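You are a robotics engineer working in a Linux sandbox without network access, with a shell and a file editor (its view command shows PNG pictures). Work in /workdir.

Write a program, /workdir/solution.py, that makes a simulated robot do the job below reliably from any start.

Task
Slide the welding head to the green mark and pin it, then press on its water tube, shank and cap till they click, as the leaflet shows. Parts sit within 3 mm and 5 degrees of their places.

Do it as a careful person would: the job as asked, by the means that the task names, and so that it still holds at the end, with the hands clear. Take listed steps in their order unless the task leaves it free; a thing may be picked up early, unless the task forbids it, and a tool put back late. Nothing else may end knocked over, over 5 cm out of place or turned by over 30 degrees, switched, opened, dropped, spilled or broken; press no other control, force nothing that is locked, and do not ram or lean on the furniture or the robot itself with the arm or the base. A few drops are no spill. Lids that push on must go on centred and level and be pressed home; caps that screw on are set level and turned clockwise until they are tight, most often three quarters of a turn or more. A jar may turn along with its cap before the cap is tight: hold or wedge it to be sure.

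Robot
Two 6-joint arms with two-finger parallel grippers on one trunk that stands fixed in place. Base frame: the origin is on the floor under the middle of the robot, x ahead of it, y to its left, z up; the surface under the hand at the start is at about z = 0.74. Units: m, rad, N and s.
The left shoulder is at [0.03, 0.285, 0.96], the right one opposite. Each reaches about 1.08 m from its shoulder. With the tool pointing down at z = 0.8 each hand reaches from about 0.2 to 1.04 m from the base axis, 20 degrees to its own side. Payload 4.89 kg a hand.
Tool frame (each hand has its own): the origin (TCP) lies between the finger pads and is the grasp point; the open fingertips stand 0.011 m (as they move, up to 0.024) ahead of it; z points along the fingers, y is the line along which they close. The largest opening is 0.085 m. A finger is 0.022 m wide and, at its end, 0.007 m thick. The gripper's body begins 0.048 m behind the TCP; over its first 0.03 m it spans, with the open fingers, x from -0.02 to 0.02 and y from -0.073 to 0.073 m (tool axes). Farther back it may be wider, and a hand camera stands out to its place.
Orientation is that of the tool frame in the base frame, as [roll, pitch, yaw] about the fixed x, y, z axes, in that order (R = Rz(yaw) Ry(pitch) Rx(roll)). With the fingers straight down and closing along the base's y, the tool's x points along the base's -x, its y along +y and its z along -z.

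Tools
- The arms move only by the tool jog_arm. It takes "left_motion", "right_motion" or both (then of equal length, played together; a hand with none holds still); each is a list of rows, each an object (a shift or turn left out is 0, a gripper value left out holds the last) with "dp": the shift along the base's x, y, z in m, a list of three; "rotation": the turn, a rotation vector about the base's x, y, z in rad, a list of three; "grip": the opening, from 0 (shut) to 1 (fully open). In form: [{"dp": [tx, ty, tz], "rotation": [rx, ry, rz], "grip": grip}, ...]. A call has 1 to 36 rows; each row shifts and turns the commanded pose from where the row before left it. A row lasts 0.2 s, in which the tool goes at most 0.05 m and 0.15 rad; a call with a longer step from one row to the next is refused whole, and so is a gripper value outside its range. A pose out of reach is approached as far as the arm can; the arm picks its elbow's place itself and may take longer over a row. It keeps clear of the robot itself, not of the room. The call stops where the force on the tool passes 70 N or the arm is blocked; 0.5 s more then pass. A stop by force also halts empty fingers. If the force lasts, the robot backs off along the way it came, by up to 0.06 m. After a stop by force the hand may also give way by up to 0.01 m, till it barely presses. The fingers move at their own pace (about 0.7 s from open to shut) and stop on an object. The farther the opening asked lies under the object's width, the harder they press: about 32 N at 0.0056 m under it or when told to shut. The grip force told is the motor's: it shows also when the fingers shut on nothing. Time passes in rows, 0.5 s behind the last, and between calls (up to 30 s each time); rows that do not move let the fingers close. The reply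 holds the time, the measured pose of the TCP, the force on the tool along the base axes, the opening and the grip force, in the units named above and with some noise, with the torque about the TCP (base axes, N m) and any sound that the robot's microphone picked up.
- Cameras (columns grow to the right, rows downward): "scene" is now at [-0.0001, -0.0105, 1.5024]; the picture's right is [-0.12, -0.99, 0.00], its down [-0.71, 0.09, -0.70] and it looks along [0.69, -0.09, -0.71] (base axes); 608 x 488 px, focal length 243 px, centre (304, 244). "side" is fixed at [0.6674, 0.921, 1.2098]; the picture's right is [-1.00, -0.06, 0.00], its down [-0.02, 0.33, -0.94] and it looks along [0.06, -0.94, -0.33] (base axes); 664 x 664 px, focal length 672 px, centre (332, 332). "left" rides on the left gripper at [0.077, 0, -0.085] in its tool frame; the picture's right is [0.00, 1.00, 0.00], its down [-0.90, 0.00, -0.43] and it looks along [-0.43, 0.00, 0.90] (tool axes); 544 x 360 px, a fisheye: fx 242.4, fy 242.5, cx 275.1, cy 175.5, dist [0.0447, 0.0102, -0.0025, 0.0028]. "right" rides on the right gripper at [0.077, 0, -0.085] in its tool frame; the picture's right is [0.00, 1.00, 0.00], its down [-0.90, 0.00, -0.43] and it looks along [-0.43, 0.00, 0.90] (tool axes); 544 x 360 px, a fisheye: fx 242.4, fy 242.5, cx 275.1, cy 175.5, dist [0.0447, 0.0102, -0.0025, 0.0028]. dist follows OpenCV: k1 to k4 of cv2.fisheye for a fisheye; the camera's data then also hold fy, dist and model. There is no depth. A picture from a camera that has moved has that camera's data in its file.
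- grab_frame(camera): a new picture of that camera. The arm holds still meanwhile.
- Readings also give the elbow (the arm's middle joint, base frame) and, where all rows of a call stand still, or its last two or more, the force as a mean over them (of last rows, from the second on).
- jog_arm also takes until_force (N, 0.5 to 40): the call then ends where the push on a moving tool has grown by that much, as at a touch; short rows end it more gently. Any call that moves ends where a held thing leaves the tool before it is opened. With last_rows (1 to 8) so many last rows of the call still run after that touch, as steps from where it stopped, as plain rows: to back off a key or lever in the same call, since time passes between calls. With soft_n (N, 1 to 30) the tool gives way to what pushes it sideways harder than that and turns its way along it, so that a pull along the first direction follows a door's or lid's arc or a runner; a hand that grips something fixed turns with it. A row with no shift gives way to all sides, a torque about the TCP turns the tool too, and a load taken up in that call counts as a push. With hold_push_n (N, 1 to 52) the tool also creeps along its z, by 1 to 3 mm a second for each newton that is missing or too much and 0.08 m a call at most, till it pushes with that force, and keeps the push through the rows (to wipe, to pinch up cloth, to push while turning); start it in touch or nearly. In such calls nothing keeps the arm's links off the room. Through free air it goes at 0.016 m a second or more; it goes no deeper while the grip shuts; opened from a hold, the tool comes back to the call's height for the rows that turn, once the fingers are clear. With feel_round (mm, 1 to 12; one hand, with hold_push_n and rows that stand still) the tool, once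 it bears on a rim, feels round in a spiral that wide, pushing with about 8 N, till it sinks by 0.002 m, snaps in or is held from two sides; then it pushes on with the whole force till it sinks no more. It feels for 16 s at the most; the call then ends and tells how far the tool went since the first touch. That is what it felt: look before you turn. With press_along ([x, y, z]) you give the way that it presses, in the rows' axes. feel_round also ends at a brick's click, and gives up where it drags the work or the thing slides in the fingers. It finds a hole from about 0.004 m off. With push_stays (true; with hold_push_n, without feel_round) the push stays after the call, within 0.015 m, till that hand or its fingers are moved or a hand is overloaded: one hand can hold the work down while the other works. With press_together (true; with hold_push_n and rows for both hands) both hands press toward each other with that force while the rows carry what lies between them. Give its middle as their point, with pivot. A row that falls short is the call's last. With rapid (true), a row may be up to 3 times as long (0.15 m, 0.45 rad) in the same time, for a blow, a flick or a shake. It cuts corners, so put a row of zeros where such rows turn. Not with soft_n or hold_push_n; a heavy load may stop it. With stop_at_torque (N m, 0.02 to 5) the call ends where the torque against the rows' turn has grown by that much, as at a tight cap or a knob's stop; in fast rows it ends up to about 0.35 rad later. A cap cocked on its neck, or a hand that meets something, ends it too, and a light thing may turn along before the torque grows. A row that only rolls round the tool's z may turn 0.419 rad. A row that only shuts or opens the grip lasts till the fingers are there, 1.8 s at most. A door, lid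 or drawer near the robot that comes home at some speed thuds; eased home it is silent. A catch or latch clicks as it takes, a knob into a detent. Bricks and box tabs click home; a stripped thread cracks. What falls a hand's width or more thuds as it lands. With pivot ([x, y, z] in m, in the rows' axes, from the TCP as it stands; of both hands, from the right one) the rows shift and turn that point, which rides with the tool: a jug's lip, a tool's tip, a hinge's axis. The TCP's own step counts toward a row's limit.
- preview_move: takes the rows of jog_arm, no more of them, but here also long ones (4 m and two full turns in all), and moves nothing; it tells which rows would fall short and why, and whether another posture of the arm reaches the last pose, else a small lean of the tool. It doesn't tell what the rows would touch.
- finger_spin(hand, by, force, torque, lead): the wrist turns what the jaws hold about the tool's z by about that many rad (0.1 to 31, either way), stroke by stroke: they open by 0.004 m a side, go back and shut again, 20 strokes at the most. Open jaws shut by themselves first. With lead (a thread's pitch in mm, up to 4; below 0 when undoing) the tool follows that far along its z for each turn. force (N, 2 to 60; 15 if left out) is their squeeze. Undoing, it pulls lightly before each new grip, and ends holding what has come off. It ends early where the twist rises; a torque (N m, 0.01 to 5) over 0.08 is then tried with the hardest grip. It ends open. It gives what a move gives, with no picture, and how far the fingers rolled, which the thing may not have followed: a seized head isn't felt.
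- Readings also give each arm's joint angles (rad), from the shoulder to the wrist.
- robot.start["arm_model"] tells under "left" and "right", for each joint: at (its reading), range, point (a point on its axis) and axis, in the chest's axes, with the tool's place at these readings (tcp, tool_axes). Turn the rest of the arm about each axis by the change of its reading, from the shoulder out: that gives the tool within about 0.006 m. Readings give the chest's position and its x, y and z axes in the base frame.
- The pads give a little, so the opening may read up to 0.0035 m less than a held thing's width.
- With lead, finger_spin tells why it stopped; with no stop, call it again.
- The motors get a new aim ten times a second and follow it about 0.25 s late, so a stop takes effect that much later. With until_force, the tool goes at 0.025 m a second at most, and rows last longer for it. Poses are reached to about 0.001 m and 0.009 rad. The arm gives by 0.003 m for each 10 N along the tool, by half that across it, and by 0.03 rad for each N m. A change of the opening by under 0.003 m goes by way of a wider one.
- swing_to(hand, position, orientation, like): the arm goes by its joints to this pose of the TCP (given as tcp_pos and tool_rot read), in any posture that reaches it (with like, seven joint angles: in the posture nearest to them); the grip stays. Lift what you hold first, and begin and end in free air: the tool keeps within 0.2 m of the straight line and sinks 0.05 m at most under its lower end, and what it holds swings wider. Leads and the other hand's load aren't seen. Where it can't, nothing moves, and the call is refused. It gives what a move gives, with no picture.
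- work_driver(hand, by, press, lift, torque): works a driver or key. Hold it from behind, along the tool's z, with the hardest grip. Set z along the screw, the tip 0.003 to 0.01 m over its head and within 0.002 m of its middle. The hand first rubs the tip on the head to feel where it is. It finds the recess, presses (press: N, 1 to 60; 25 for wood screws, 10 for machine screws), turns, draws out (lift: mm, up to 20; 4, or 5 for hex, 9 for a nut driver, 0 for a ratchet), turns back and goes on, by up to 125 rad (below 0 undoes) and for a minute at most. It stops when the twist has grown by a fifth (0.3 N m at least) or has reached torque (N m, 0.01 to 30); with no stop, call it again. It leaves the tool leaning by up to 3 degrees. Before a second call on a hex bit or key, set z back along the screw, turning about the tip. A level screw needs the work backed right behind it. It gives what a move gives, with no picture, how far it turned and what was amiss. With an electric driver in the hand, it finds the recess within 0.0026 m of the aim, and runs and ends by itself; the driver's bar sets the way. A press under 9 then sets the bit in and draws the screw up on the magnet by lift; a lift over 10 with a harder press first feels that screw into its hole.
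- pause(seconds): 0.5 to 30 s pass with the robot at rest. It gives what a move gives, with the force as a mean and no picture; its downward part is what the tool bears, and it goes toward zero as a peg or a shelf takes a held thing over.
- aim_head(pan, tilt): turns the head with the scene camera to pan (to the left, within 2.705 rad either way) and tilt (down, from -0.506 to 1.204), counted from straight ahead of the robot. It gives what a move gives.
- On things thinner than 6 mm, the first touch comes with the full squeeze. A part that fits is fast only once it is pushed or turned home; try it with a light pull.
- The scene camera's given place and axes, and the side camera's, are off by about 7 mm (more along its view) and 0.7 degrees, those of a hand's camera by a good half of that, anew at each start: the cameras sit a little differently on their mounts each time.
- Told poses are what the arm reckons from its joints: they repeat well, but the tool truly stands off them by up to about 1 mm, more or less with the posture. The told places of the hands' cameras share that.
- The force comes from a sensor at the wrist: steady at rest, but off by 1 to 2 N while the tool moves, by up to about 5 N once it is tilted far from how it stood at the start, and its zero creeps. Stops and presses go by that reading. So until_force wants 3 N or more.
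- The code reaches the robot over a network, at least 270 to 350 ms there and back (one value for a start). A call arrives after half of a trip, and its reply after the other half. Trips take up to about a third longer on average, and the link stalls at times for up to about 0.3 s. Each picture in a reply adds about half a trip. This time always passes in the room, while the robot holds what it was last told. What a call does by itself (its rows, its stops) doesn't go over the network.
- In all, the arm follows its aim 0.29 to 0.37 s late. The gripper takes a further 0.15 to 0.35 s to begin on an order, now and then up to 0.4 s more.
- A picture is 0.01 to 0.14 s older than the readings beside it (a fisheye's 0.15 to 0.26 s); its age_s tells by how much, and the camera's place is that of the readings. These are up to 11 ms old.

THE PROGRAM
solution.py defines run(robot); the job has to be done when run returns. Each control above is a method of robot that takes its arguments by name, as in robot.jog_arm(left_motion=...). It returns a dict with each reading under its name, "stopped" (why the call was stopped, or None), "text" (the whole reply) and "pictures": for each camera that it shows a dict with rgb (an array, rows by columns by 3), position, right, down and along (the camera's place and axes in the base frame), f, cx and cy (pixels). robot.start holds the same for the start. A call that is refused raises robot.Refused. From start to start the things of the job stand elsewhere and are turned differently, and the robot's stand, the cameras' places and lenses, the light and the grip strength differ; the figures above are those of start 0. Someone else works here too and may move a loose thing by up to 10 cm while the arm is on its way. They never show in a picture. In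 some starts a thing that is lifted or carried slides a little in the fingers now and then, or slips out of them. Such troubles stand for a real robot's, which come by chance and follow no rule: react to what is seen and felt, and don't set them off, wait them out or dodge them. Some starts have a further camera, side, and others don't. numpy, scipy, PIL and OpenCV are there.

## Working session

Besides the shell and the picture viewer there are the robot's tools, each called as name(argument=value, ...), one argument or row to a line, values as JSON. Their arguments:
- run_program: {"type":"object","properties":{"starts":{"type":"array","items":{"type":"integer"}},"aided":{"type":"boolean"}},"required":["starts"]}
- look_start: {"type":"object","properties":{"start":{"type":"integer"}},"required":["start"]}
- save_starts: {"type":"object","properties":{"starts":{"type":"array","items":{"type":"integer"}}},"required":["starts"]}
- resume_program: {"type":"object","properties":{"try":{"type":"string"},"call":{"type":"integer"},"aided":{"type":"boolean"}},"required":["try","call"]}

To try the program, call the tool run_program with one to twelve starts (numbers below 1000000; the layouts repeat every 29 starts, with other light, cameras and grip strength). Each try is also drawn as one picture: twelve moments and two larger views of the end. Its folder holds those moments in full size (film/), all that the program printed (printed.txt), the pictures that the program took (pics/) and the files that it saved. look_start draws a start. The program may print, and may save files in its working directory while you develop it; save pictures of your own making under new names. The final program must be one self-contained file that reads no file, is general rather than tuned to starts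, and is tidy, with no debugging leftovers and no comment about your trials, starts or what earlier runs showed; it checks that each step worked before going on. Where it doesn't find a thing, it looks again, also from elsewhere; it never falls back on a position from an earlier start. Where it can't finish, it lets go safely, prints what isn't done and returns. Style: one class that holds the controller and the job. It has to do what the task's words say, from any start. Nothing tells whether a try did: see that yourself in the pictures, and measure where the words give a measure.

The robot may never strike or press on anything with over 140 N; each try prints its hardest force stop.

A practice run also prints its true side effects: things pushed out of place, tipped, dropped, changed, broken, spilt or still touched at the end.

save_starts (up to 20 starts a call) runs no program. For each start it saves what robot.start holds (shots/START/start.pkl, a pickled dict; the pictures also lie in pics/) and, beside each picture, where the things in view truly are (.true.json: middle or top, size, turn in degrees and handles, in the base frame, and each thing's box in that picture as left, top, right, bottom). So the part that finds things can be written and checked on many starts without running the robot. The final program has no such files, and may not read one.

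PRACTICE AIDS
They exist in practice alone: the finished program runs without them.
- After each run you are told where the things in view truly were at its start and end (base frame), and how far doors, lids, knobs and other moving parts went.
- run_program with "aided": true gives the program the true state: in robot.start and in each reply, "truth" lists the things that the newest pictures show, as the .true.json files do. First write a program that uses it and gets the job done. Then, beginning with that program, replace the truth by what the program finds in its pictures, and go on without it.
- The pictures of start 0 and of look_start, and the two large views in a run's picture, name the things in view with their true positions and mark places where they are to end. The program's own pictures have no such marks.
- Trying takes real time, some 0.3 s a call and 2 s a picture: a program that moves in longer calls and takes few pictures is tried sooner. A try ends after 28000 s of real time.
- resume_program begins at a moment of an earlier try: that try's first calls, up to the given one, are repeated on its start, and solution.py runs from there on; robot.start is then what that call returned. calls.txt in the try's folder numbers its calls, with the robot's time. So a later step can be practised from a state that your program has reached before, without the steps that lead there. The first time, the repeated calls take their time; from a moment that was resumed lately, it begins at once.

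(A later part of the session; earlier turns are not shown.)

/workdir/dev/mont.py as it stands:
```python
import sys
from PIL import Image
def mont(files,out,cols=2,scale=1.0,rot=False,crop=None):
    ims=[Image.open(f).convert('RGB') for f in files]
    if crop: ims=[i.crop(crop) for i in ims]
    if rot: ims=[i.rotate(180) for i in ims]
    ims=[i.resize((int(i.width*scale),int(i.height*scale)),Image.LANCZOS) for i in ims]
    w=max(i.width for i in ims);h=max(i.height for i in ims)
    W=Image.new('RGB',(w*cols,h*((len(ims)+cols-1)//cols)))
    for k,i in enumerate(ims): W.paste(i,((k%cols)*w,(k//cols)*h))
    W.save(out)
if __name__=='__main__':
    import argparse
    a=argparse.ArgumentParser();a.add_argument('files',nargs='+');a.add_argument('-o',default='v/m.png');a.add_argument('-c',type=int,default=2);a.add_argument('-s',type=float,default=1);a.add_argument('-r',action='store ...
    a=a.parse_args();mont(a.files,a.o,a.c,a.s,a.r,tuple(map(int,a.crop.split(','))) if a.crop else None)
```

```bash
cd /workdir; sed -n 283,625p dev/job.py
```

```text
    def part_solids(self, name, foot, axis):
        outline = self.PARTS[name].outline
        return [(foot + axis * (low + high) / 2 * MM, self.frame_along(axis),
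                 np.array([max(lower, upper)] * 2 + [(high - low) / 2]) * MM, True)
                for (low, lower, _), (high, upper, _) in zip(outline, outline[1:]) if high > low]

    def fitted_solids(self):
        return [solid for name in self.fitted for solid in self.part_solids(name, self.seat(name), UP)]

    def fixed_solids(self):
        solids = [] if self.slide is None else self.slide_solids() + self.fitted_solids()
        if self.holder is not None:
            half = self.HOLDER * [1, 1, 0.5]
            solids.append((self.place(self.holder, [0, 0, half[2]]), self.turn(self.holder[3]), half * MM, False))
        if self.leaflet is not None:
            axes = self.turn(self.leaflet[3]) @ Rotation.from_rotvec([0, self.LEAFLET_LEAN, 0]).as_matrix()
            half = np.array([60, self.LEAFLET_WIDTH / 2, self.LEAFLET_LENGTH / 2]) * MM
            solids.append((self.leaflet[:3] + axes @ (half * [1, 0, 1]), axes, half, False))
        return solids

    def obstacles(self, but=None):
        return self.fixed_solids() + [solid for name, pose in self.loose.items() if name != but
                                      for solid in self.part_solids(name, *pose)]

    @staticmethod
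    def distances(points, solids):
        """Distance from each point to the nearest solid, below 0 inside one."""
        nearest = np.full(len(points), np.inf)
        for centre, axes, half, is_round in solids:
            local = np.abs((points - centre) @ axes)
            beyond = local - half
            if is_round:
                beyond = np.column_stack([np.hypot(local[:, 0], local[:, 1]) - half[0], beyond[:, 2]])
            distance = np.linalg.norm(np.maximum(beyond, 0), axis=1) + np.minimum(beyond.max(axis=1), 0)
            nearest = np.minimum(nearest, distance)
        return nearest

    def clearance(self, poses, hand, solids, floor=None):
        """Least gap between the right arm with these hand spheres and the solids; -inf where out of reach."""
        spheres = []
        for pose in poses:
            arm = self.arm_spheres(pose)
            if arm is None:
                return -np.inf
            spheres += [arm, np.column_stack([pose[:3] + hand[:, :3] @ self.attitude(*pose[3:]).T, hand[:, 3]])]
        spheres = np.vstack(spheres)
        gaps = self.distances(spheres[:, :3], solids)
        heights = spheres[:, 2] - (self.bench if floor is None else floor)
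        bulky = spheres[:, 3] > 0.006
        gaps = np.minimum(gaps, heights if floor is not None else np.where(bulky, heights, np.inf))
        return (gaps - spheres[:, 3]).min()

    def in_sight(self, eye, point, solids):
        line = np.linspace(point + 0.012 * self.unit(eye - point), eye, 80)
        return self.distances(line, solids).min() > -0.001

    def travel(self, goal, opening=None):
        """Takes the right hand up, across and down to the goal, clear of everything known."""
        start = self.pose()
        hand = self.hand_spheres(self.opening())
        if opening is not None:
            hand = np.vstack([hand, self.hand_spheres(opening)])
        if self.held:
            hand = np.vstack([hand, self.part_spheres(*self.held)])
        solids, best = self.obstacles(), None
        for height in max(start[2], goal[2]) + np.arange(0, 0.3, 0.015):
            ends = [self.raised(pose, height - pose[2]) for pose in (start, goal)]
            ends = [self.within_reach(pose) for pose in ends]
            count = int(np.linalg.norm(ends[1] - ends[0]) / 0.04 + np.linalg.norm((ends[1] - ends[0])[:3]) / 0.02) + 2
            path = [self.within_reach(pose) for pose in np.linspace(*ends, min(count, 30))]
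            gap = self.clearance(path, hand, solids, self.bench + self.CLUTTER - 0.012)
            if best is None or gap > best[0]:
                best = gap, ends
            if gap > 0.012:
                break
        if best[0] < 0.004:
            return False
        up, over = best[1]
        speed = 0.03 if self.held else 0.045
        if opening is not None and up[2] > start[2] + 0.002:
            self.move(up, step=speed)
        legs = [pose for pose, before in ((up, self.pose()), (over, up)) if np.abs(pose - before).max() > 0.003]
        if np.abs(goal - over).max() > 0.003 or not legs:
            legs.append(goal)
        stopped = self.move(*legs[:-1], goal, step=speed, opening=opening)
        return not stopped and np.linalg.norm(self.pose()[:3] - goal[:3]) < 0.006

    def within_reach(self, pose):
        """The pose, drawn toward the shoulder by up to 8 cm if it lies too far out."""
        inward = np.r_[self.turn(self.bearing(pose))[:, 0] * -0.01, 0, 0]
        return next((pose + n * inward for n in range(9) if self.arm_spheres(pose + n * inward) is not None), pose)

    def look_at(self, target, heading, lean, distance):
        """A picture of the target from the free pose nearest to the one wished for, or None."""
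        hand, solids = self.hand_spheres(self.FULL_OPENING), self.obstacles()
        sight = self.fixed_solids()
        changes = self.grid(np.arange(-90, 91, 15), np.arange(-10, 41, 10), np.arange(0, 161, 20))
        tries = 0
        for turn, tilt, back in changes[np.argsort(np.abs(changes) @ [1, 1.5, 0.5], kind="stable")]:
            angles = heading + turn * DEG, lean + tilt * DEG
            axes = self.attitude(*angles)
            eye = target - axes @ self.camera_along * (distance + back * MM)
            pose = np.r_[eye - axes @ self.camera_place, angles]
            if (self.clearance([pose], hand, solids, self.bench + self.CLUTTER - 0.015) > 0.015
                    and self.in_sight(eye, target, sight)):
                if self.travel(pose, self.FULL_OPENING):
                    return self.take()
                tries += 1
                if tries == 4:
                    break
        return None

    # ---------------------------------------------------------------- pictures

    def take(self, camera="right"):
        return self.view(self.call("grab_frame", camera=camera)["pictures"][camera], camera)

    def view(self, picture, camera):
        """A picture with its colours evened out on the bench's green and sorted into soft maps."""
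        rgb = picture["rgb"].astype(np.float32)
        soft = cv2.GaussianBlur(rgb, (0, 0), 0.7)
        green = (soft[..., 1] > 0.535 * (soft[..., 0] + soft[..., 2])) & (soft.min(axis=2) > 45) & (soft[..., 1] < 250)
        green &= soft[..., 1] > 0.99 * np.maximum(soft[..., 0], soft[..., 2])
        if green.sum() > 2000:
            gain = (self.BENCH_COLOUR / np.median(soft[green], axis=0)).astype(np.float32)
            rgb, soft = rgb * gain, soft * gain
        r, g, b = np.moveaxis(soft, 2, 0)
        total = r + g + b + 25

        def ramp(value, low, high):
            return np.clip((value - low) / (high - low), 0, 1)

        warm, yellow = ramp((r - b) / total, 0.05, 0.16), (g - b) / np.maximum(r - b, 1)
        blue = ramp((b - r) / total, 0.09, 0.2)
        greenness = (2 * g - r - b) / total
        bench = ramp(greenness, 0.045, 0.095) * (1 - warm) * (1 - blue)
        plain = (1 - bench) * (1 - warm) * (1 - blue)
        maps = {"warm": warm, "blue": blue, "bench": bench, "steel": (1 - bench) * (1 - warm),
                "red": ramp((r - g) / total, 0.08, 0.24) * ramp(yellow, 0.3, 0.18),
                "copper": warm * ramp(yellow, 0.17, 0.28) * ramp(yellow, 0.8, 0.64),
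                "brass": warm * ramp(yellow, 0.52, 0.66), "mark": ramp(greenness, 0.14, 0.3) * (1 - warm),
                "pale": plain * ramp(total, 380, 470), "grey": plain * ramp(total, 130, 190) * ramp(total, 620, 520),
                "dark": (1 - warm) * ramp(total, 300, 200)}
        maps["hex"] = maps["copper"]
        left, _, right = np.linalg.svd(np.array([picture[key] for key in ("right", "down", "along")], float))
        view = SimpleNamespace(
            rgb=rgb, maps=maps, told=(np.array(picture["position"], float), left @ right), camera=camera,
            focal=np.array([picture["f"], picture.get("fy", picture["f"])]), tool=self.tool("right"),
            centre=np.array([picture["cx"], picture["cy"]]), dist=picture.get("dist"), screws={},
            free=(cv2.erode(soft.max(axis=2), np.ones((3, 3))) > 6).astype(np.float32))
        self.aim(view, self.mount if camera == "right" else np.zeros(6))
        if camera == "right":
            spheres = self.hand_spheres(self.opening())[:-2]
            centres = view.tool[0] + spheres[:, :3] @ view.tool[1].T
            radii = view.focal[0] * spheres[:, 3] / np.linalg.norm(centres - view.eye, axis=1)
            for pixel, radius in zip(self.project(view, centres), radii):
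                cv2.circle(view.free, tuple(int(v) for v in pixel), int(radius + 2), 0, -1)
        return view

    @staticmethod
    def aim(view, mount):
        eye, axes = view.told
        view.eye, view.axes = eye + mount[:3] @ axes, Rotation.from_rotvec(mount[3:]).as_matrix() @ axes

    @staticmethod
    def project(view, points):
        local = (points - view.eye) @ view.axes.T
        if view.dist is None:
            scale = 1 / np.maximum(local[..., 2], 1e-3)
        else:
            radius = np.hypot(local[..., 0], local[..., 1]) + 1e-9
            angle = np.minimum(np.arctan2(radius, local[..., 2]), 1.6)
            scale = angle * np.polyval([*view.dist[::-1], 1], angle ** 2) / radius
        return local[..., :2] * scale[..., None] * view.focal + view.centre

    @staticmethod
    def on_level(view, pixel, height):
        """Where the ray through a pixel meets a level plane, or None."""
        flat = (np.asarray(pixel, float) - view.centre) / view.focal
        if view.dist is not None:
            angle = radius = np.linalg.norm(flat) + 1e-9
            for _ in range(8):
                angle = radius / np.polyval([*view.dist[::-1], 1], angle ** 2)
            flat = flat / radius * np.tan(min(angle, 1.5))
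        ray = np.r_[flat, 1] @ view.axes
        return view.eye + ray * (height - view.eye[2]) / ray[2] if ray[2] < -0.05 else None

    @staticmethod
    def sample(image, pixels):
        """Values between the pixels; 0 outside the picture."""
        flat = pixels.reshape(-1, 2).astype(np.float32)
        padded = np.vstack([flat, np.zeros((-len(flat) % 1024 or 1024, 2), np.float32)]).reshape(-1, 1024, 2)
        values = cv2.remap(image, padded, None, cv2.INTER_LINEAR, borderMode=cv2.BORDER_CONSTANT)
        return values.reshape(-1, *image.shape[2:])[:len(flat)].reshape(pixels.shape[:-1] + image.shape[2:])

    @staticmethod
    def blobs(mask, least):
        """Centres of the mask's patches, the largest first."""
        _, _, stats, centres = cv2.connectedComponentsWithStats(mask.astype(np.uint8))
        areas = stats[1:, cv2.CC_STAT_AREA]
        return [centres[1 + index] for index in np.argsort(-areas) if areas[index] >= least]

    def edges(self, view, pixels, normals, window, inside=None):
        """The strongest edge across each pixel along its normal: (shift in pixels, strength)."""
        steps = np.arange(-window - 0.5, window + 0.51, 0.5)
        line = pixels[:, None] + normals[:, None] * steps[:, None]
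        across = normals[:, None]
        change = self.sample(view.rgb, line + 0.75 * across) - self.sample(view.rgb, line - 0.75 * across)
        if inside is None:
            slope = vote = np.maximum(change.sum(axis=2), 0) / np.sqrt(3)
        else:
            slope = np.linalg.norm(change, axis=2)
            vote = slope * (0.2 + inside(line - 1.5 * across)) * (1.2 - inside(line + 1.5 * across))
        vote = vote * np.exp(-0.5 * (steps / (window + 1)) ** 2)
        rows = np.arange(len(pixels))
        best = vote[:, 1:-1].argmax(axis=1) + 1
        for _ in range(2):
            best = np.clip(best + np.argmax([slope[rows, best + k] for k in (-1, 0, 1)], axis=0) - 1, 1, len(steps) - 2)
        before, peak, after = (slope[rows, best + k] for k in (-1, 0, 1))
        shift = steps[best] + 0.25 * (after - before) / np.maximum(2 * peak - before - after, 1e-3)
        return shift, np.where(peak >= np.maximum(before, after), peak, 0)

    # ---------------------------------------------------------------- slide, holder and leaflet

    def match(self, views, groups, frames):
        """How well coloured points (points in mm, colour) fit the views when set at each frame."""
        cos, sin = np.cos(frames[:, 3:]), np.sin(frames[:, 3:])
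        scores = []
        for points, colour in groups:
            x, y, z = points.T * MM
            world = frames[:, None, :3] + np.stack([cos * x - sin * y, sin * x + cos * y, 0 * cos + z], axis=2)
            hits = seen = 0
            for view in views:
                pixels = self.project(view, world)
                hits = hits + self.sample(view.maps[colour] * view.free, pixels).sum(axis=1)
                seen = seen + self.sample(view.free, pixels).sum(axis=1)
            scores.append(hits / np.maximum(seen, 0.7 * len(points)))
        return np.mean(scores, axis=0)

    def best_frame(self, views, groups, guess, shift, turn, steps):
        """Searches on ever finer grids round a guess; returns (score, frame)."""
        shift_steps, turn_steps = steps
        for _ in range(5):
            along = np.linspace(-shift, shift, 2 * shift_steps + 1)
            frames = guess + self.grid(along, along, [0], np.linspace(-turn, turn, 2 * turn_steps + 1))
            scores = np.concatenate([self.match(views, groups, frames[first:first + 3000])
                                     for first in range(0, len(frames), 3000)])
            guess = frames[scores > scores.max() - 1e-4].mean(axis=0) if shift < 0.02 else frames[scores.argmax()]
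            shift, turn, shift_steps, turn_steps = 1.2 * shift / shift_steps, 1.2 * turn / turn_steps, 3, 3
        return scores.max(), guess

    def slide_groups(self, offset):
        ride = np.array([0, offset / MM, 0])
        ring = np.array([(16 * np.cos(a), 16 * np.sin(a), 81) for a in np.arange(8) * np.pi / 4])
        return [(np.vstack([self.grid([-33], range(-30, 31, 15), [39]), self.grid(range(-5, 36, 10), [-53, -40], [39])])
                 + ride, "blue"),
                (np.vstack([ring, self.grid([-6, 6], [30, 42, 54], [76])]) + ride, "warm"),
                (self.grid([48], [-9, 9], range(90, 150, 14)), "warm"),
                (np.vstack([self.grid([-62], range(-100, 250, 30), [8]), self.grid(range(-45, 46, 15), [-123], [8])]),
                 "pale"),
                (np.vstack([self.grid([-76], range(-120, 261, 38), [0]), self.grid(range(-60, 61, 20), [-141], [0])]),
                 "bench"),
                (np.vstack([self.grid([-6, 6], [119, 131], [142]), self.grid([-28, 28], [102, 150], [108])]) + ride,
                 "dark")]

    def spot_slide(self, view):
        """Finds the slide by its colours in one view; returns (score, frame, carriage offset)."""
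        best = (0, None, None)
        for pixel in self.blobs(view.maps["blue"] * view.free > 0.6, 25)[:8]:
            point = self.on_level(view, pixel, self.BENCH_Z + 0.04)
            if point is not None and 0.25 < point[0] < 1.25 and abs(point[1]) < 0.65:
                guess = np.array([point[0], point[1] - 0.04, self.BENCH_Z, 0])
                score, frame = self.best_frame([view], self.slide_groups(self.offset), guess, 0.09, 40 * DEG, (9, 5))
                best = max(best, (score, frame, self.offset), key=lambda found: found[0])
        if best[1] is not None:
            for offset in np.arange(-0.03, 0.081, 0.01):
                score, frame = self.best_frame([view], self.slide_groups(offset), best[1], 0.03, 4 * DEG, (5, 2))
                best = max(best, (score - 0.01, frame, offset), key=lambda found: found[0])
        return best

    def screw_points(self, slide, offset):
        return self.place(slide, self.SCREWS[:, :3] + np.outer(self.SCREWS[:, 4], [0, offset / MM, 0]))

    def spot_screws(self, view, window):
        """Notes in the view the pixel of each dark screw head that shows within the window of its expected place."""
        circle = np.array([(np.cos(a), np.sin(a), 0) for a in np.arange(20) * np.pi / 10])
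        shifts = self.grid(*[np.arange(-window, window + 0.1, 0.5)] * 2)
        grey, solids = view.rgb.mean(axis=2), self.obstacles()
        view.screws = {}
        for index, (centre, radius) in enumerate(zip(self.screw_points(self.slide, self.offset), self.SCREWS[:, 3])):
            pixel = self.project(view, centre)
            rim = self.project(view, centre + circle * radius * MM) - pixel
            if np.linalg.norm(rim, axis=1).min() < 1.6 or not self.in_sight(view.eye, centre, solids):
                continue
            inner, outer = (self.sample(grey, pixel + shifts[:, None] + rim * size) for size in (0.65, 1.45))
            scores = outer.mean(axis=1) - inner.mean(axis=1) - outer.std(axis=1) - inner.std(axis=1)
            found = pixel + shifts[scores.argmax()]
            if scores.max() < 20 or self.sample(view.free, found + 1.5 * rim).min() < 0.9:
                continue
            tangent = np.roll(rim, -1, axis=0) - np.roll(rim, 1, axis=0)
            normals = self.unit(tangent[:, ::-1] * [1, -1])
            normals *= np.sign((normals * rim).sum())
            shift, strength = self.edges(view, found + rim, normals, 1.5)
            good = strength > 15
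            if good.sum() >= 16:
                system = np.column_stack([normals, np.ones(len(rim))])[good]
                change = np.linalg.lstsq(system, shift[good], rcond=None)[0]
                if np.std(system @ change - shift[good]) < 0.35 and abs(change[2]) < 0.9:
                    view.screws[index] = found + change[:2]

    def fit_slide(self, views, calibrate):
        """Fits the slide and its carriage to the noted screws, and with calibrate the camera's seat on the hand too."""
        start = np.r_[np.zeros(6) if calibrate else self.mount, self.slide, self.offset]
        if calibrate:
            start[8] = self.BENCH_Z
            spread = np.r_[[4 * MM] * 3, [0.4 * DEG] * 3, 0.05, 0.05, 0.6 * MM, 5 * DEG, 0.02]
        else:
            spread = np.r_[[1e-6] * 6, 1.5 * MM, 1.5 * MM, 0.4 * MM, 0.05 * DEG, 0.02]

        def misses(change):
            values = start + change * spread
            points, errors = self.screw_points(values[6:10], values[10]), []
            for view in views:
                self.aim(view, values[:6])
                errors += [self.project(view, points[index]) - pixel for index, pixel in view.screws.items()]
            return np.ravel(errors)

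        def cost(change):
            errors = misses(change) / 0.3
            return np.r_[errors / (1 + (errors / 2) ** 2) ** 0.25, change]

        change = least_squares(cost, np.zeros(len(start)), x_scale="jac").x
        values, errors = start + change * spread, misses(change)
        self.mount, self.slide, self.offset = values[:6], values[6:10], values[10]
        return np.median(np.abs(errors)) if len(errors) else np.inf

    def spot_mark(self, views):
        """Where the green mark lies along the slide, or None."""
        patch = self.grid(np.arange(-8, 8.1, 0.5), np.arange(-40, 40.1, 0.5), [0])
        found = []
        for view in views:
            pixels = self.project(view, self.place(self.slide, patch + self.MARK))
```

View /workdir/start0/pics/000_scene.png

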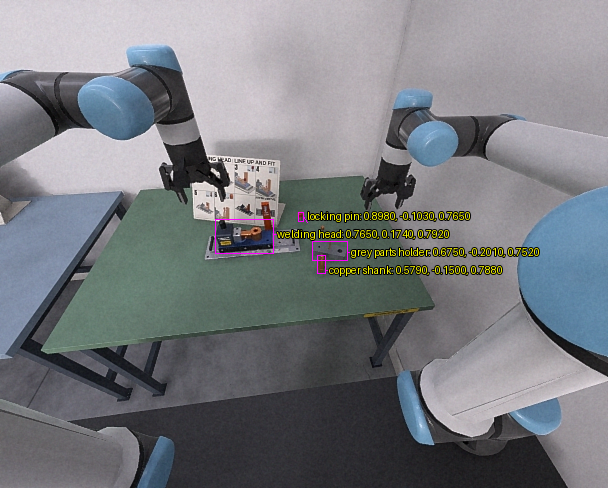

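```bash
cd /workdir; cat dev/e7.py; cat dev/e8.py | head -80; cat runs/007_start28/printed.txt | head -80
```

```text
def run(robot):
    b = Base(robot); h = 'right'
    p0 = b.pos(h); z0 = 0.162
    def foot(): print('   foot', (b.pos(h) - p0 + [0, 0, z0]).round(4))
    for dx, dy in ((0, -4), (3, 0), (-3, 0), (0, 3), (0, -2), (2, 0), (-2, 0), (0, 2), (0,1)):
        b.move(h, p0 + [dx * 1e-3, dy * 1e-3, 0])
        b.jog(h, [{'dp': [0, 0, -0.001]}] * 16, until_force=3); b.say(h, 'touch %s %s' % (dx, dy)); foot(); b.tell('copper tip cap')
        if 'heard' in b.r['text']: break
        b.move(h, [*b.pos(h)[:2], p0[2]])
    b.jog(h, [{}] * 6, hold_push_n=8, press_along=[0, 0, -1]); b.say(h, 'push'); foot()
    for f in (3, 5, 7, 10, 14):
        b.jog(h, [{'dp': [0, 0, 0.0005]}] * 24, until_force=f); b.say(h, 'pull %d' % f); foot()
        if 'heard' in b.r['text']: break
    b.tell('copper tip cap')
def run(robot):
    b = Base(robot); h = 'right'
    p0 = b.pos(h); z0 = 0.084
    def foot(): return str((b.pos(h) - p0 + [0, 0, z0]).round(4))
    def seat():
        b.move(h, p0 + [0.0005, -0.0005, -0.018])
        b.jog(h, [{'dp': [0, 0, -0.0003]}] * 30, until_force=2); b.say(h, 'touch ' + foot())
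        for f in (2, 3, 4, 6, 8, 10):
            if 'snap' in b.r['text']: break
            b.jog(h, [{}] * 6, hold_push_n=f, press_along=[0, 0, -1]); b.say(h, 'push %d ' % f + foot())
        b.tell('brass water tube')
    seat()
    for i in range(14):
        b.jog(h, [{'dp': [0, 0, 0.0008]}, {}, {}, {}]); b.say(h, 'pull ' + foot())
        if 'pop' in b.r['text']: break
    seat()
    for i in range(8):
        b.jog(h, [{'dp': [0.0008, 0, 0]}, {}, {}, {}]); b.say(h, 'side x ' + foot())
        if 'pop' in b.r['text']: break
    b.tell('brass water tube')
    b.move(h, p0 + [0.0005, -0.0005, -0.024])
    for i in range(8):
        b.jog(h, [{'dp': [0, 0.0008, 0]}, {}, {}, {}]); b.say(h, 'side y ' + foot())
        if 'pop' in b.r['text']: break
    b.tell('brass water tube')
brass water tube t 81.2 pos [0.4762, -0.2177, 0.8093] F [0.1, 0.5, 0.1] T [-0.04, 0.03, -0.01] w 0.0059 20.3 stop None []
   truth {'name': 'brass water tube', 'centre': [0.564, 0.051, 0.866], 'yaw': -134.0, 'tilt': 0, 'foot_top_z': [0.832, 0.9]}
over t 91.5 pos [0.5619, 0.0504, 0.8876] F [-0.1, 0.9, -0.3] T [-0.07, -0.02, -0.01] w 0.0056 20.3 stop None []
touch t 95.2 pos [0.5626, 0.0502, 0.8636] F [0.4, 0.6, 0.9] T [-0.06, -0.03, 0.0] w 0.0056 20.3 stop stopped in row 15 (right hand): the force on the tool changed by as much as was asked; the commanded pose now lies on the row's line, as far along as the tool got ['heard: snap', "stopped in row 15 (right hand): the force on the tool changed by as much as was asked; the commanded pose now lies on the row's line, as far along as the tool got"]
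   foot [ 0.0004 -0.0001  0.0603]
   truth {'name': 'brass water tube', 'centre': [0.565, 0.05, 0.834], 'yaw': -134.0, 'tilt': 0, 'foot_top_z': [0.8, 0.868]}
feel t 103.9 pos [0.5638, 0.0485, 0.8632] F [-2.8, 1.4, 0.0] T [-0.13, -0.09, -0.02] w 0.0056 20.0 stop stopped in row 5 (right hand): it sank and bears again, or is held from two sides; the commanded pose is now the measured one ['the right tool went since the first touch: [0.0012, -0.0018, -0.0002]', 'stopped in row 5 (right hand): it sank and bears again, or is held from two sides; the commanded pose is now the measured one']
   foot [ 0.0016 -0.0018  0.0599]
   truth {'name': 'brass water tube', 'centre': [0.566, 0.049, 0.834], 'yaw': -135.0, 'tilt': 1, 'foot_top_z': [0.8, 0.868]}
push 10 t 106.9 pos [0.5638, 0.0485, 0.8632] F [-4.7, 1.0, 9.8] T [-0.1, 0.01, -0.02] w 0.0056 20.1 stop None []
   foot [ 0.0016 -0.0018  0.0599]
   truth {'name': 'brass water tube', 'centre': [0.566, 0.049, 0.834], 'yaw': -134.0, 'tilt': 1, 'foot_top_z': [0.8, 0.868]}
push 15 t 109.9 pos [0.5638, 0.0489, 0.8632] F [-6.2, -1.6, 16.6] T [-0.2, 0.08, -0.02] w 0.0056 20.2 stop None []
   foot [ 0.0016 -0.0014  0.0599]
   truth {'name': 'brass water tube', 'centre': [0.566, 0.049, 0.834], 'yaw': -135.0, 'tilt': 1, 'foot_top_z': [0.8, 0.868]}
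push 20 t 112.8 pos [0.5648, 0.0487, 0.8565] F [-2.2, 0.4, 15.9] T [-0.13, 0.18, -0.01] w 0.0056 20.7 stop None []
   foot [ 0.0026 -0.0016  0.0532]
   truth {'name': 'brass water tube', 'centre': [0.565, 0.049, 0.834], 'yaw': -135.0, 'tilt': 1, 'foot_top_z': [0.8, 0.868]}
push 25 t 115.8 pos [0.5659, 0.0487, 0.8448] F [-1.7, -0.4, 23.7] T [-0.24, 0.08, 0.0] w 0.0056 20.6 stop None []
   foot [ 0.0037 -0.0016  0.0415]
   truth {'name': 'brass water tube', 'centre': [0.565, 0.049, 0.834], 'yaw': -135.0, 'tilt': 1, 'foot_top_z': [0.8, 0.868]}
push 30 t 118.7 pos [0.5659, 0.0488, 0.8447] F [-3.9, -1.5, 31.8] T [-0.34, 0.11, -0.04] w 0.0056 20.4 stop None []
   foot [ 0.0037 -0.0015  0.0414]
   truth {'name': 'brass water tube', 'centre': [0.565, 0.049, 0.834], 'yaw': -135.0, 'tilt': 0, 'foot_top_z': [0.8, 0.868]}
   truth {'name': 'brass water tube', 'centre': [0.565, 0.049, 0.834], 'yaw': -135.0, 'tilt': 0, 'foot_top_z': [0.8, 0.868]}
copper shank t 134.2 pos [0.8222, -0.0469, 0.8032] F [-0.2, 0.9, -0.8] T [-0.17, -0.03, -0.03] w 0.0244 21.6 stop None []
   truth {'name': 'copper shank', 'centre': [0.565, 0.05, 0.919], 'yaw': -44.0, 'tilt': 0, 'foot_top_z': [0.871, 0.967]}
over t 142.6 pos [0.561, 0.0495, 0.9249] F [0.0, 0.6, -2.5] T [-0.04, 0.02, -0.01] w 0.0244 21.8 stop None []
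touch t 147.1 pos [0.5611, 0.0502, 0.8892] F [0.8, 1.1, -2.4] T [-0.1, 0.14, -0.02] w 0.0244 21.7 stop None []
   foot [-0.0001  0.0001  0.086 ]
touch t 150.6 pos [0.5616, 0.0496, 0.8665] F [0.0, 0.1, -2.3] T [0.03, 0.01, 0.02] w 0.0244 21.8 stop stopped in row 13 (right hand): the force on the tool changed by as much as was asked; the commanded pose now lies on the row's line, as far along as the tool got ["stopped in row 13 (right hand): the force on the tool changed by as much as was asked; the commanded pose now lies on the row's line, as far along as the tool got"]
   foot [ 0.0004 -0.0005  0.0633]
   truth {'name': 'copper shank', 'centre': [0.565, 0.05, 0.852], 'yaw': -44.0, 'tilt': 0, 'foot_top_z': [0.803, 0.9]}
feel t 153.2 pos [0.5614, 0.0498, 0.8653] F [-0.4, 1.1, -2.4] T [-0.12, -0.06, -0.04] w 0.0244 21.7 stop stopped in row 5 (right hand): it sank and bears again, or is held from two sides; the commanded pose is now the measured one ['the right tool went since the first touch: [-0.0003, 0.0002, -0.0008]', 'heard: snap', 'stopped in row 5 (right hand): it sank and bears again, or is held from two sides; the commanded pose is now the measured one']
   foot [ 0.0002 -0.0003  0.0621]
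   truth {'name': 'copper shank', 'centre': [0.565, 0.05, 0.85], 'yaw': -44.0, 'tilt': 0, 'foot_top_z': [0.802, 0.899]}
push 10 t 156.2 pos [0.5613, 0.0498, 0.8652] F [-3.0, -1.0, 6.7] T [-0.08, -0.07, -0.02] w 0.0244 22.3 stop None []
   foot [ 0.0001 -0.0003  0.062 ]
   truth {'name': 'copper shank', 'centre': [0.565, 0.05, 0.85], 'yaw': -44.0, 'tilt': 0, 'foot_top_z': [0.802, 0.899]}
push 15 t 159.1 pos [0.5616, 0.05, 0.8641] F [-2.7, -1.7, 11.8] T [-0.1, 0.06, -0.03] w 0.0244 22.0 stop None []
   foot [ 0.0004 -0.0001  0.0609]
   truth {'name': 'copper shank', 'centre': [0.565, 0.05, 0.85], 'yaw': -44.0, 'tilt': 0, 'foot_top_z': [0.802, 0.899]}
push 20 t 162.1 pos [0.5621, 0.0508, 0.8593] F [-1.7, -1.6, 16.8] T [-0.13, -0.05, -0.05] w 0.0244 21.9 stop None []
   foot [0.0009 0.0007 0.0561]
   truth {'name': 'copper shank', 'centre': [0.565, 0.051, 0.85], 'yaw': -44.0, 'tilt': 0, 'foot_top_z': [0.802, 0.899]}
push 25 t 165.1 pos [0.562, 0.0508, 0.8591] F [-2.0, -0.6, 21.3] T [-0.09, 0.09, -0.04] w 0.0244 22.3 stop None []
   foot [0.0008 0.0007 0.0559]
   truth {'name': 'copper shank', 'centre': [0.565, 0.051, 0.85], 'yaw': -44.0, 'tilt': 0, 'foot_top_z': [0.802, 0.899]}
push 30 t 168.0 pos [0.562, 0.0509, 0.859] F [-3.5, -2.8, 28.6] T [0.0, 0.12, -0.01] w 0.0244 21.9 stop None []
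   foot [0.0008 0.0008 0.0558]
   truth {'name': 'copper shank', 'centre': [0.565, 0.051, 0.85], 'yaw': -44.0, 'tilt': 0, 'foot_top_z': [0.802, 0.899]}
   truth {'name': 'copper shank', 'centre': [0.565, 0.051, 0.85], 'yaw': -44.0, 'tilt': 0, 'foot_top_z': [0.802, 0.899]}
copper tip cap t 182.2 pos [0.7197, -0.1054, 0.7661] F [-0.7, 1.6, 4.9] T [-0.01, 0.08, -0.04] w 0.0159 21.8 stop None []
   truth {'name': 'copper tip cap', 'centre': [0.565, 0.05, 0.92], 'yaw': -149.0, 'tilt': 0, 'foot_top_z': [0.91, 0.93]}
over t 190.3 pos [0.5619, 0.0489, 0.9288] F [-0.2, 1.1, 0.1] T [-0.11, 0.0, -0.02] w 0.0159 21.7 stop None []
touch t 192.9 pos [0.5619, 0.05, 0.9166] F [-0.4, 1.3, 0.2] T [0.0, -0.08, 0.0] w 0.0159 21.8 stop stopped in row 9 (right hand): the force on the tool changed by as much as was asked; the commanded pose now lies on the row's line, as far along as the tool got ["stopped in row 9 (right hand): the force on the tool changed by as much as was asked; the commanded pose now lies on the row's line, as far along as the tool got"]
   foot [0.0002 0.0004 0.1505]
   truth {'name': 'copper tip cap', 'centre': [0.565, 0.05, 0.9], 'yaw': -149.0, 'tilt': 0, 'foot_top_z': [0.89, 0.911]}
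feel t 201.9 pos [0.5625, 0.0483, 0.9166] F [-0.6, 1.7, 0.7] T [-0.09, 0.06, -0.02] w 0.0159 21.6 stop stopped in row 5 (right hand): it sank and bears again, or is held from two sides; the commanded pose is now the measured one ['the right tool went since the first touch: [0.0007, -0.0017, 0.0003]', 'stopped in row 5 (right hand): it sank and bears again, or is held from two sides; the commanded pose is now the measured one']
   foot [ 0.0008 -0.0013  0.1505]
   truth {'name': 'copper tip cap', 'centre': [0.566, 0.048, 0.901], 'yaw': -149.0, 'tilt': 1, 'foot_top_z': [0.89, 0.911]}
push 10 t 204.9 pos [0.562, 0.0487, 0.9154] F [-4.8, 2.7, 9.5] T [-0.14, 0.0, -0.01] w 0.0159 21.9 stop None ['heard: snap']
   foot [ 0.0003 -0.0009  0.1493]
   truth {'name': 'copper tip cap', 'centre': [0.565, 0.049, 0.899], 'yaw': -149.0, 'tilt': 0, 'foot_top_z': [0.889, 0.909]}
push 15 t 207.8 pos [0.5621, 0.0488, 0.9149] F [-4.4, 1.6, 14.1] T [-0.07, 0.13, -0.01] w 0.0159 22.3 stop None []
   foot [ 0.0004 -0.0008  0.1488]
   truth {'name': 'copper tip cap', 'centre': [0.565, 0.049, 0.899], 'yaw': -149.0, 'tilt': 0, 'foot_top_z': [0.889, 0.909]}
push 20 t 210.9 pos [0.5629, 0.0488, 0.9115] F [-1.8, 1.5, 18.5] T [-0.09, 0.09, 0.03] w 0.0155 21.9 stop None []
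   foot [ 0.0012 -0.0008  0.1454]
   truth {'name': 'copper tip cap', 'centre': [0.565, 0.049, 0.899], 'yaw': -150.0, 'tilt': 0, 'foot_top_z': [0.889, 0.909]}
push 25 t 213.9 pos [0.563, 0.0488, 0.911] F [-2.9, 1.1, 24.2] T [-0.18, 0.04, 0.01] w 0.0155 21.8 stop None []
   foot [ 0.0013 -0.0008  0.1449]
   truth {'name': 'copper tip cap', 'centre': [0.565, 0.049, 0.899], 'yaw': -150.0, 'tilt': 0, 'foot_top_z': [0.889, 0.909]}
push 30 t 216.9 pos [0.5635, 0.0488, 0.9057] F [-0.8, -0.2, 28.2] T [-0.01, 0.1, 0.03] w 0.0178 21.5 stop None []
   foot [ 0.0018 -0.0008  0.1396]
   truth {'name': 'copper tip cap', 'centre': [0.565, 0.049, 0.899], 'yaw': -150.0, 'tilt': 0, 'foot_top_z': [0.889, 0.909]}
   truth {'name': 'copper tip cap', 'centre': [0.565, 0.049, 0.899], 'yaw': -150.0, 'tilt': 0, 'foot_top_z': [0.889, 0.909]}
```

```bash
cd /workdir; ls runs/005_start28 runs/005_start28/pics | head -70; python3 dev/mont.py $(ls runs/005_start28/pics/*right.png | sed -n 2,13p) -c 3 -s 0.9 -o v/a.png;  python3 dev/mont.py $(ls runs/007_start28/pics/*right.png | sed -n 2,13p) -c 3 -s 0.9 -o v/b.png; cat shots/28/pics/000_scene.true.json
```

```text
runs/005_start28:
calls.txt
film
film.png
pics
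printed.txt
snap_001_right.pkl
snap_002_right.pkl
snap_003_right.pkl
snap_004_right.pkl
snap_005_right.pkl
snap_006_right.pkl
snap_007_right.pkl
snap_008_right.pkl
snap_009_right.pkl
snap_010_right.pkl
snap_011_right.pkl
snap_012_right.pkl
snap_013_right.pkl
snap_014_right.pkl
snap_015_right.pkl
snap_016_right.pkl
snap_017_right.pkl
snap_018_right.pkl
snap_019_right.pkl
snap_020_right.pkl
snap_021_right.pkl
snap_022_right.pkl
snap_023_right.pkl
snap_024_right.pkl
snap_025_right.pkl
solution.py

runs/005_start28/pics:
000_left.json
000_left.png
000_right.json
000_right.png
000_scene.json
000_scene.png
000_side.json
000_side.png
006_right.json
006_right.png
011_right.json
011_right.png
016_right.json
016_right.png
021_right.json
021_right.png
026_right.json
026_right.png
031_right.json
031_right.png
036_right.json
036_right.png
040_right.json
040_right.png
045_right.json
045_right.png
050_right.json
050_right.png
055_right.json
055_right.png
060_right.json
060_right.png
065_right.json
065_right.png
071_right.json
071_right.png
{"time_s": 0.0, "things": [{"name": "locking pin", "centre": [0.593, -0.257, 0.765], "size": [0.023, 0.023, 0.051], "yaw": -105.0, "tilt": 0, "foot_top_z": [0.74, 0.791], "box": [371, 303, 379, 315]}, {"name": "brass water tube", "centre": [0.479, -0.218, 0.78], "size": [0.006, 0.006, 0.068], "yaw": -121.0, "tilt": 0, "foot_top_z": [0.746, 0.814]}, {"name": "copper shank", "centre": [0.826, -0.047, 0.788], "size": [0.027, 0.031, 0.097], "yaw": -44.0, "tilt": 0, "foot_top_z": [0.74, 0.837], "box": [304, 250, 311, 271]}, {"name": "copper tip cap", "centre": [0.723, -0.105, 0.75], "size": [0.016, 0.016, 0.02], "yaw": -148.0, "tilt": 0, "foot_top_z": [0.74, 0.76]}, {"name": "welding head", "centre": [0.565, 0.175, 0.792], "handles": [[0.565, 0.225, 0.868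]], "moves": "slides", "axis": [0.0, -1.0, 0.0], "now": 0.0, "shut_open": [0.0, 0.05], "box": [210, 295, 287, 339]}, {"name": "grey parts holder", "centre": [0.479, -0.218, 0.752], "size": [0.14, 0.056, 0.025], "yaw": -121.0, "tilt": 0, "foot_top_z": [0.74, 0.765], "box": [346, 325, 396, 362]}, {"name": "leaflet", "centre": [0.832, 0.286, 0.873], "size": [0.42, 0.193, 0.265], "yaw": -83.0, "tilt": 0, "foot_top_z": [0.74, 1.005], "box": [148, 201, 278, 295]}]}
```

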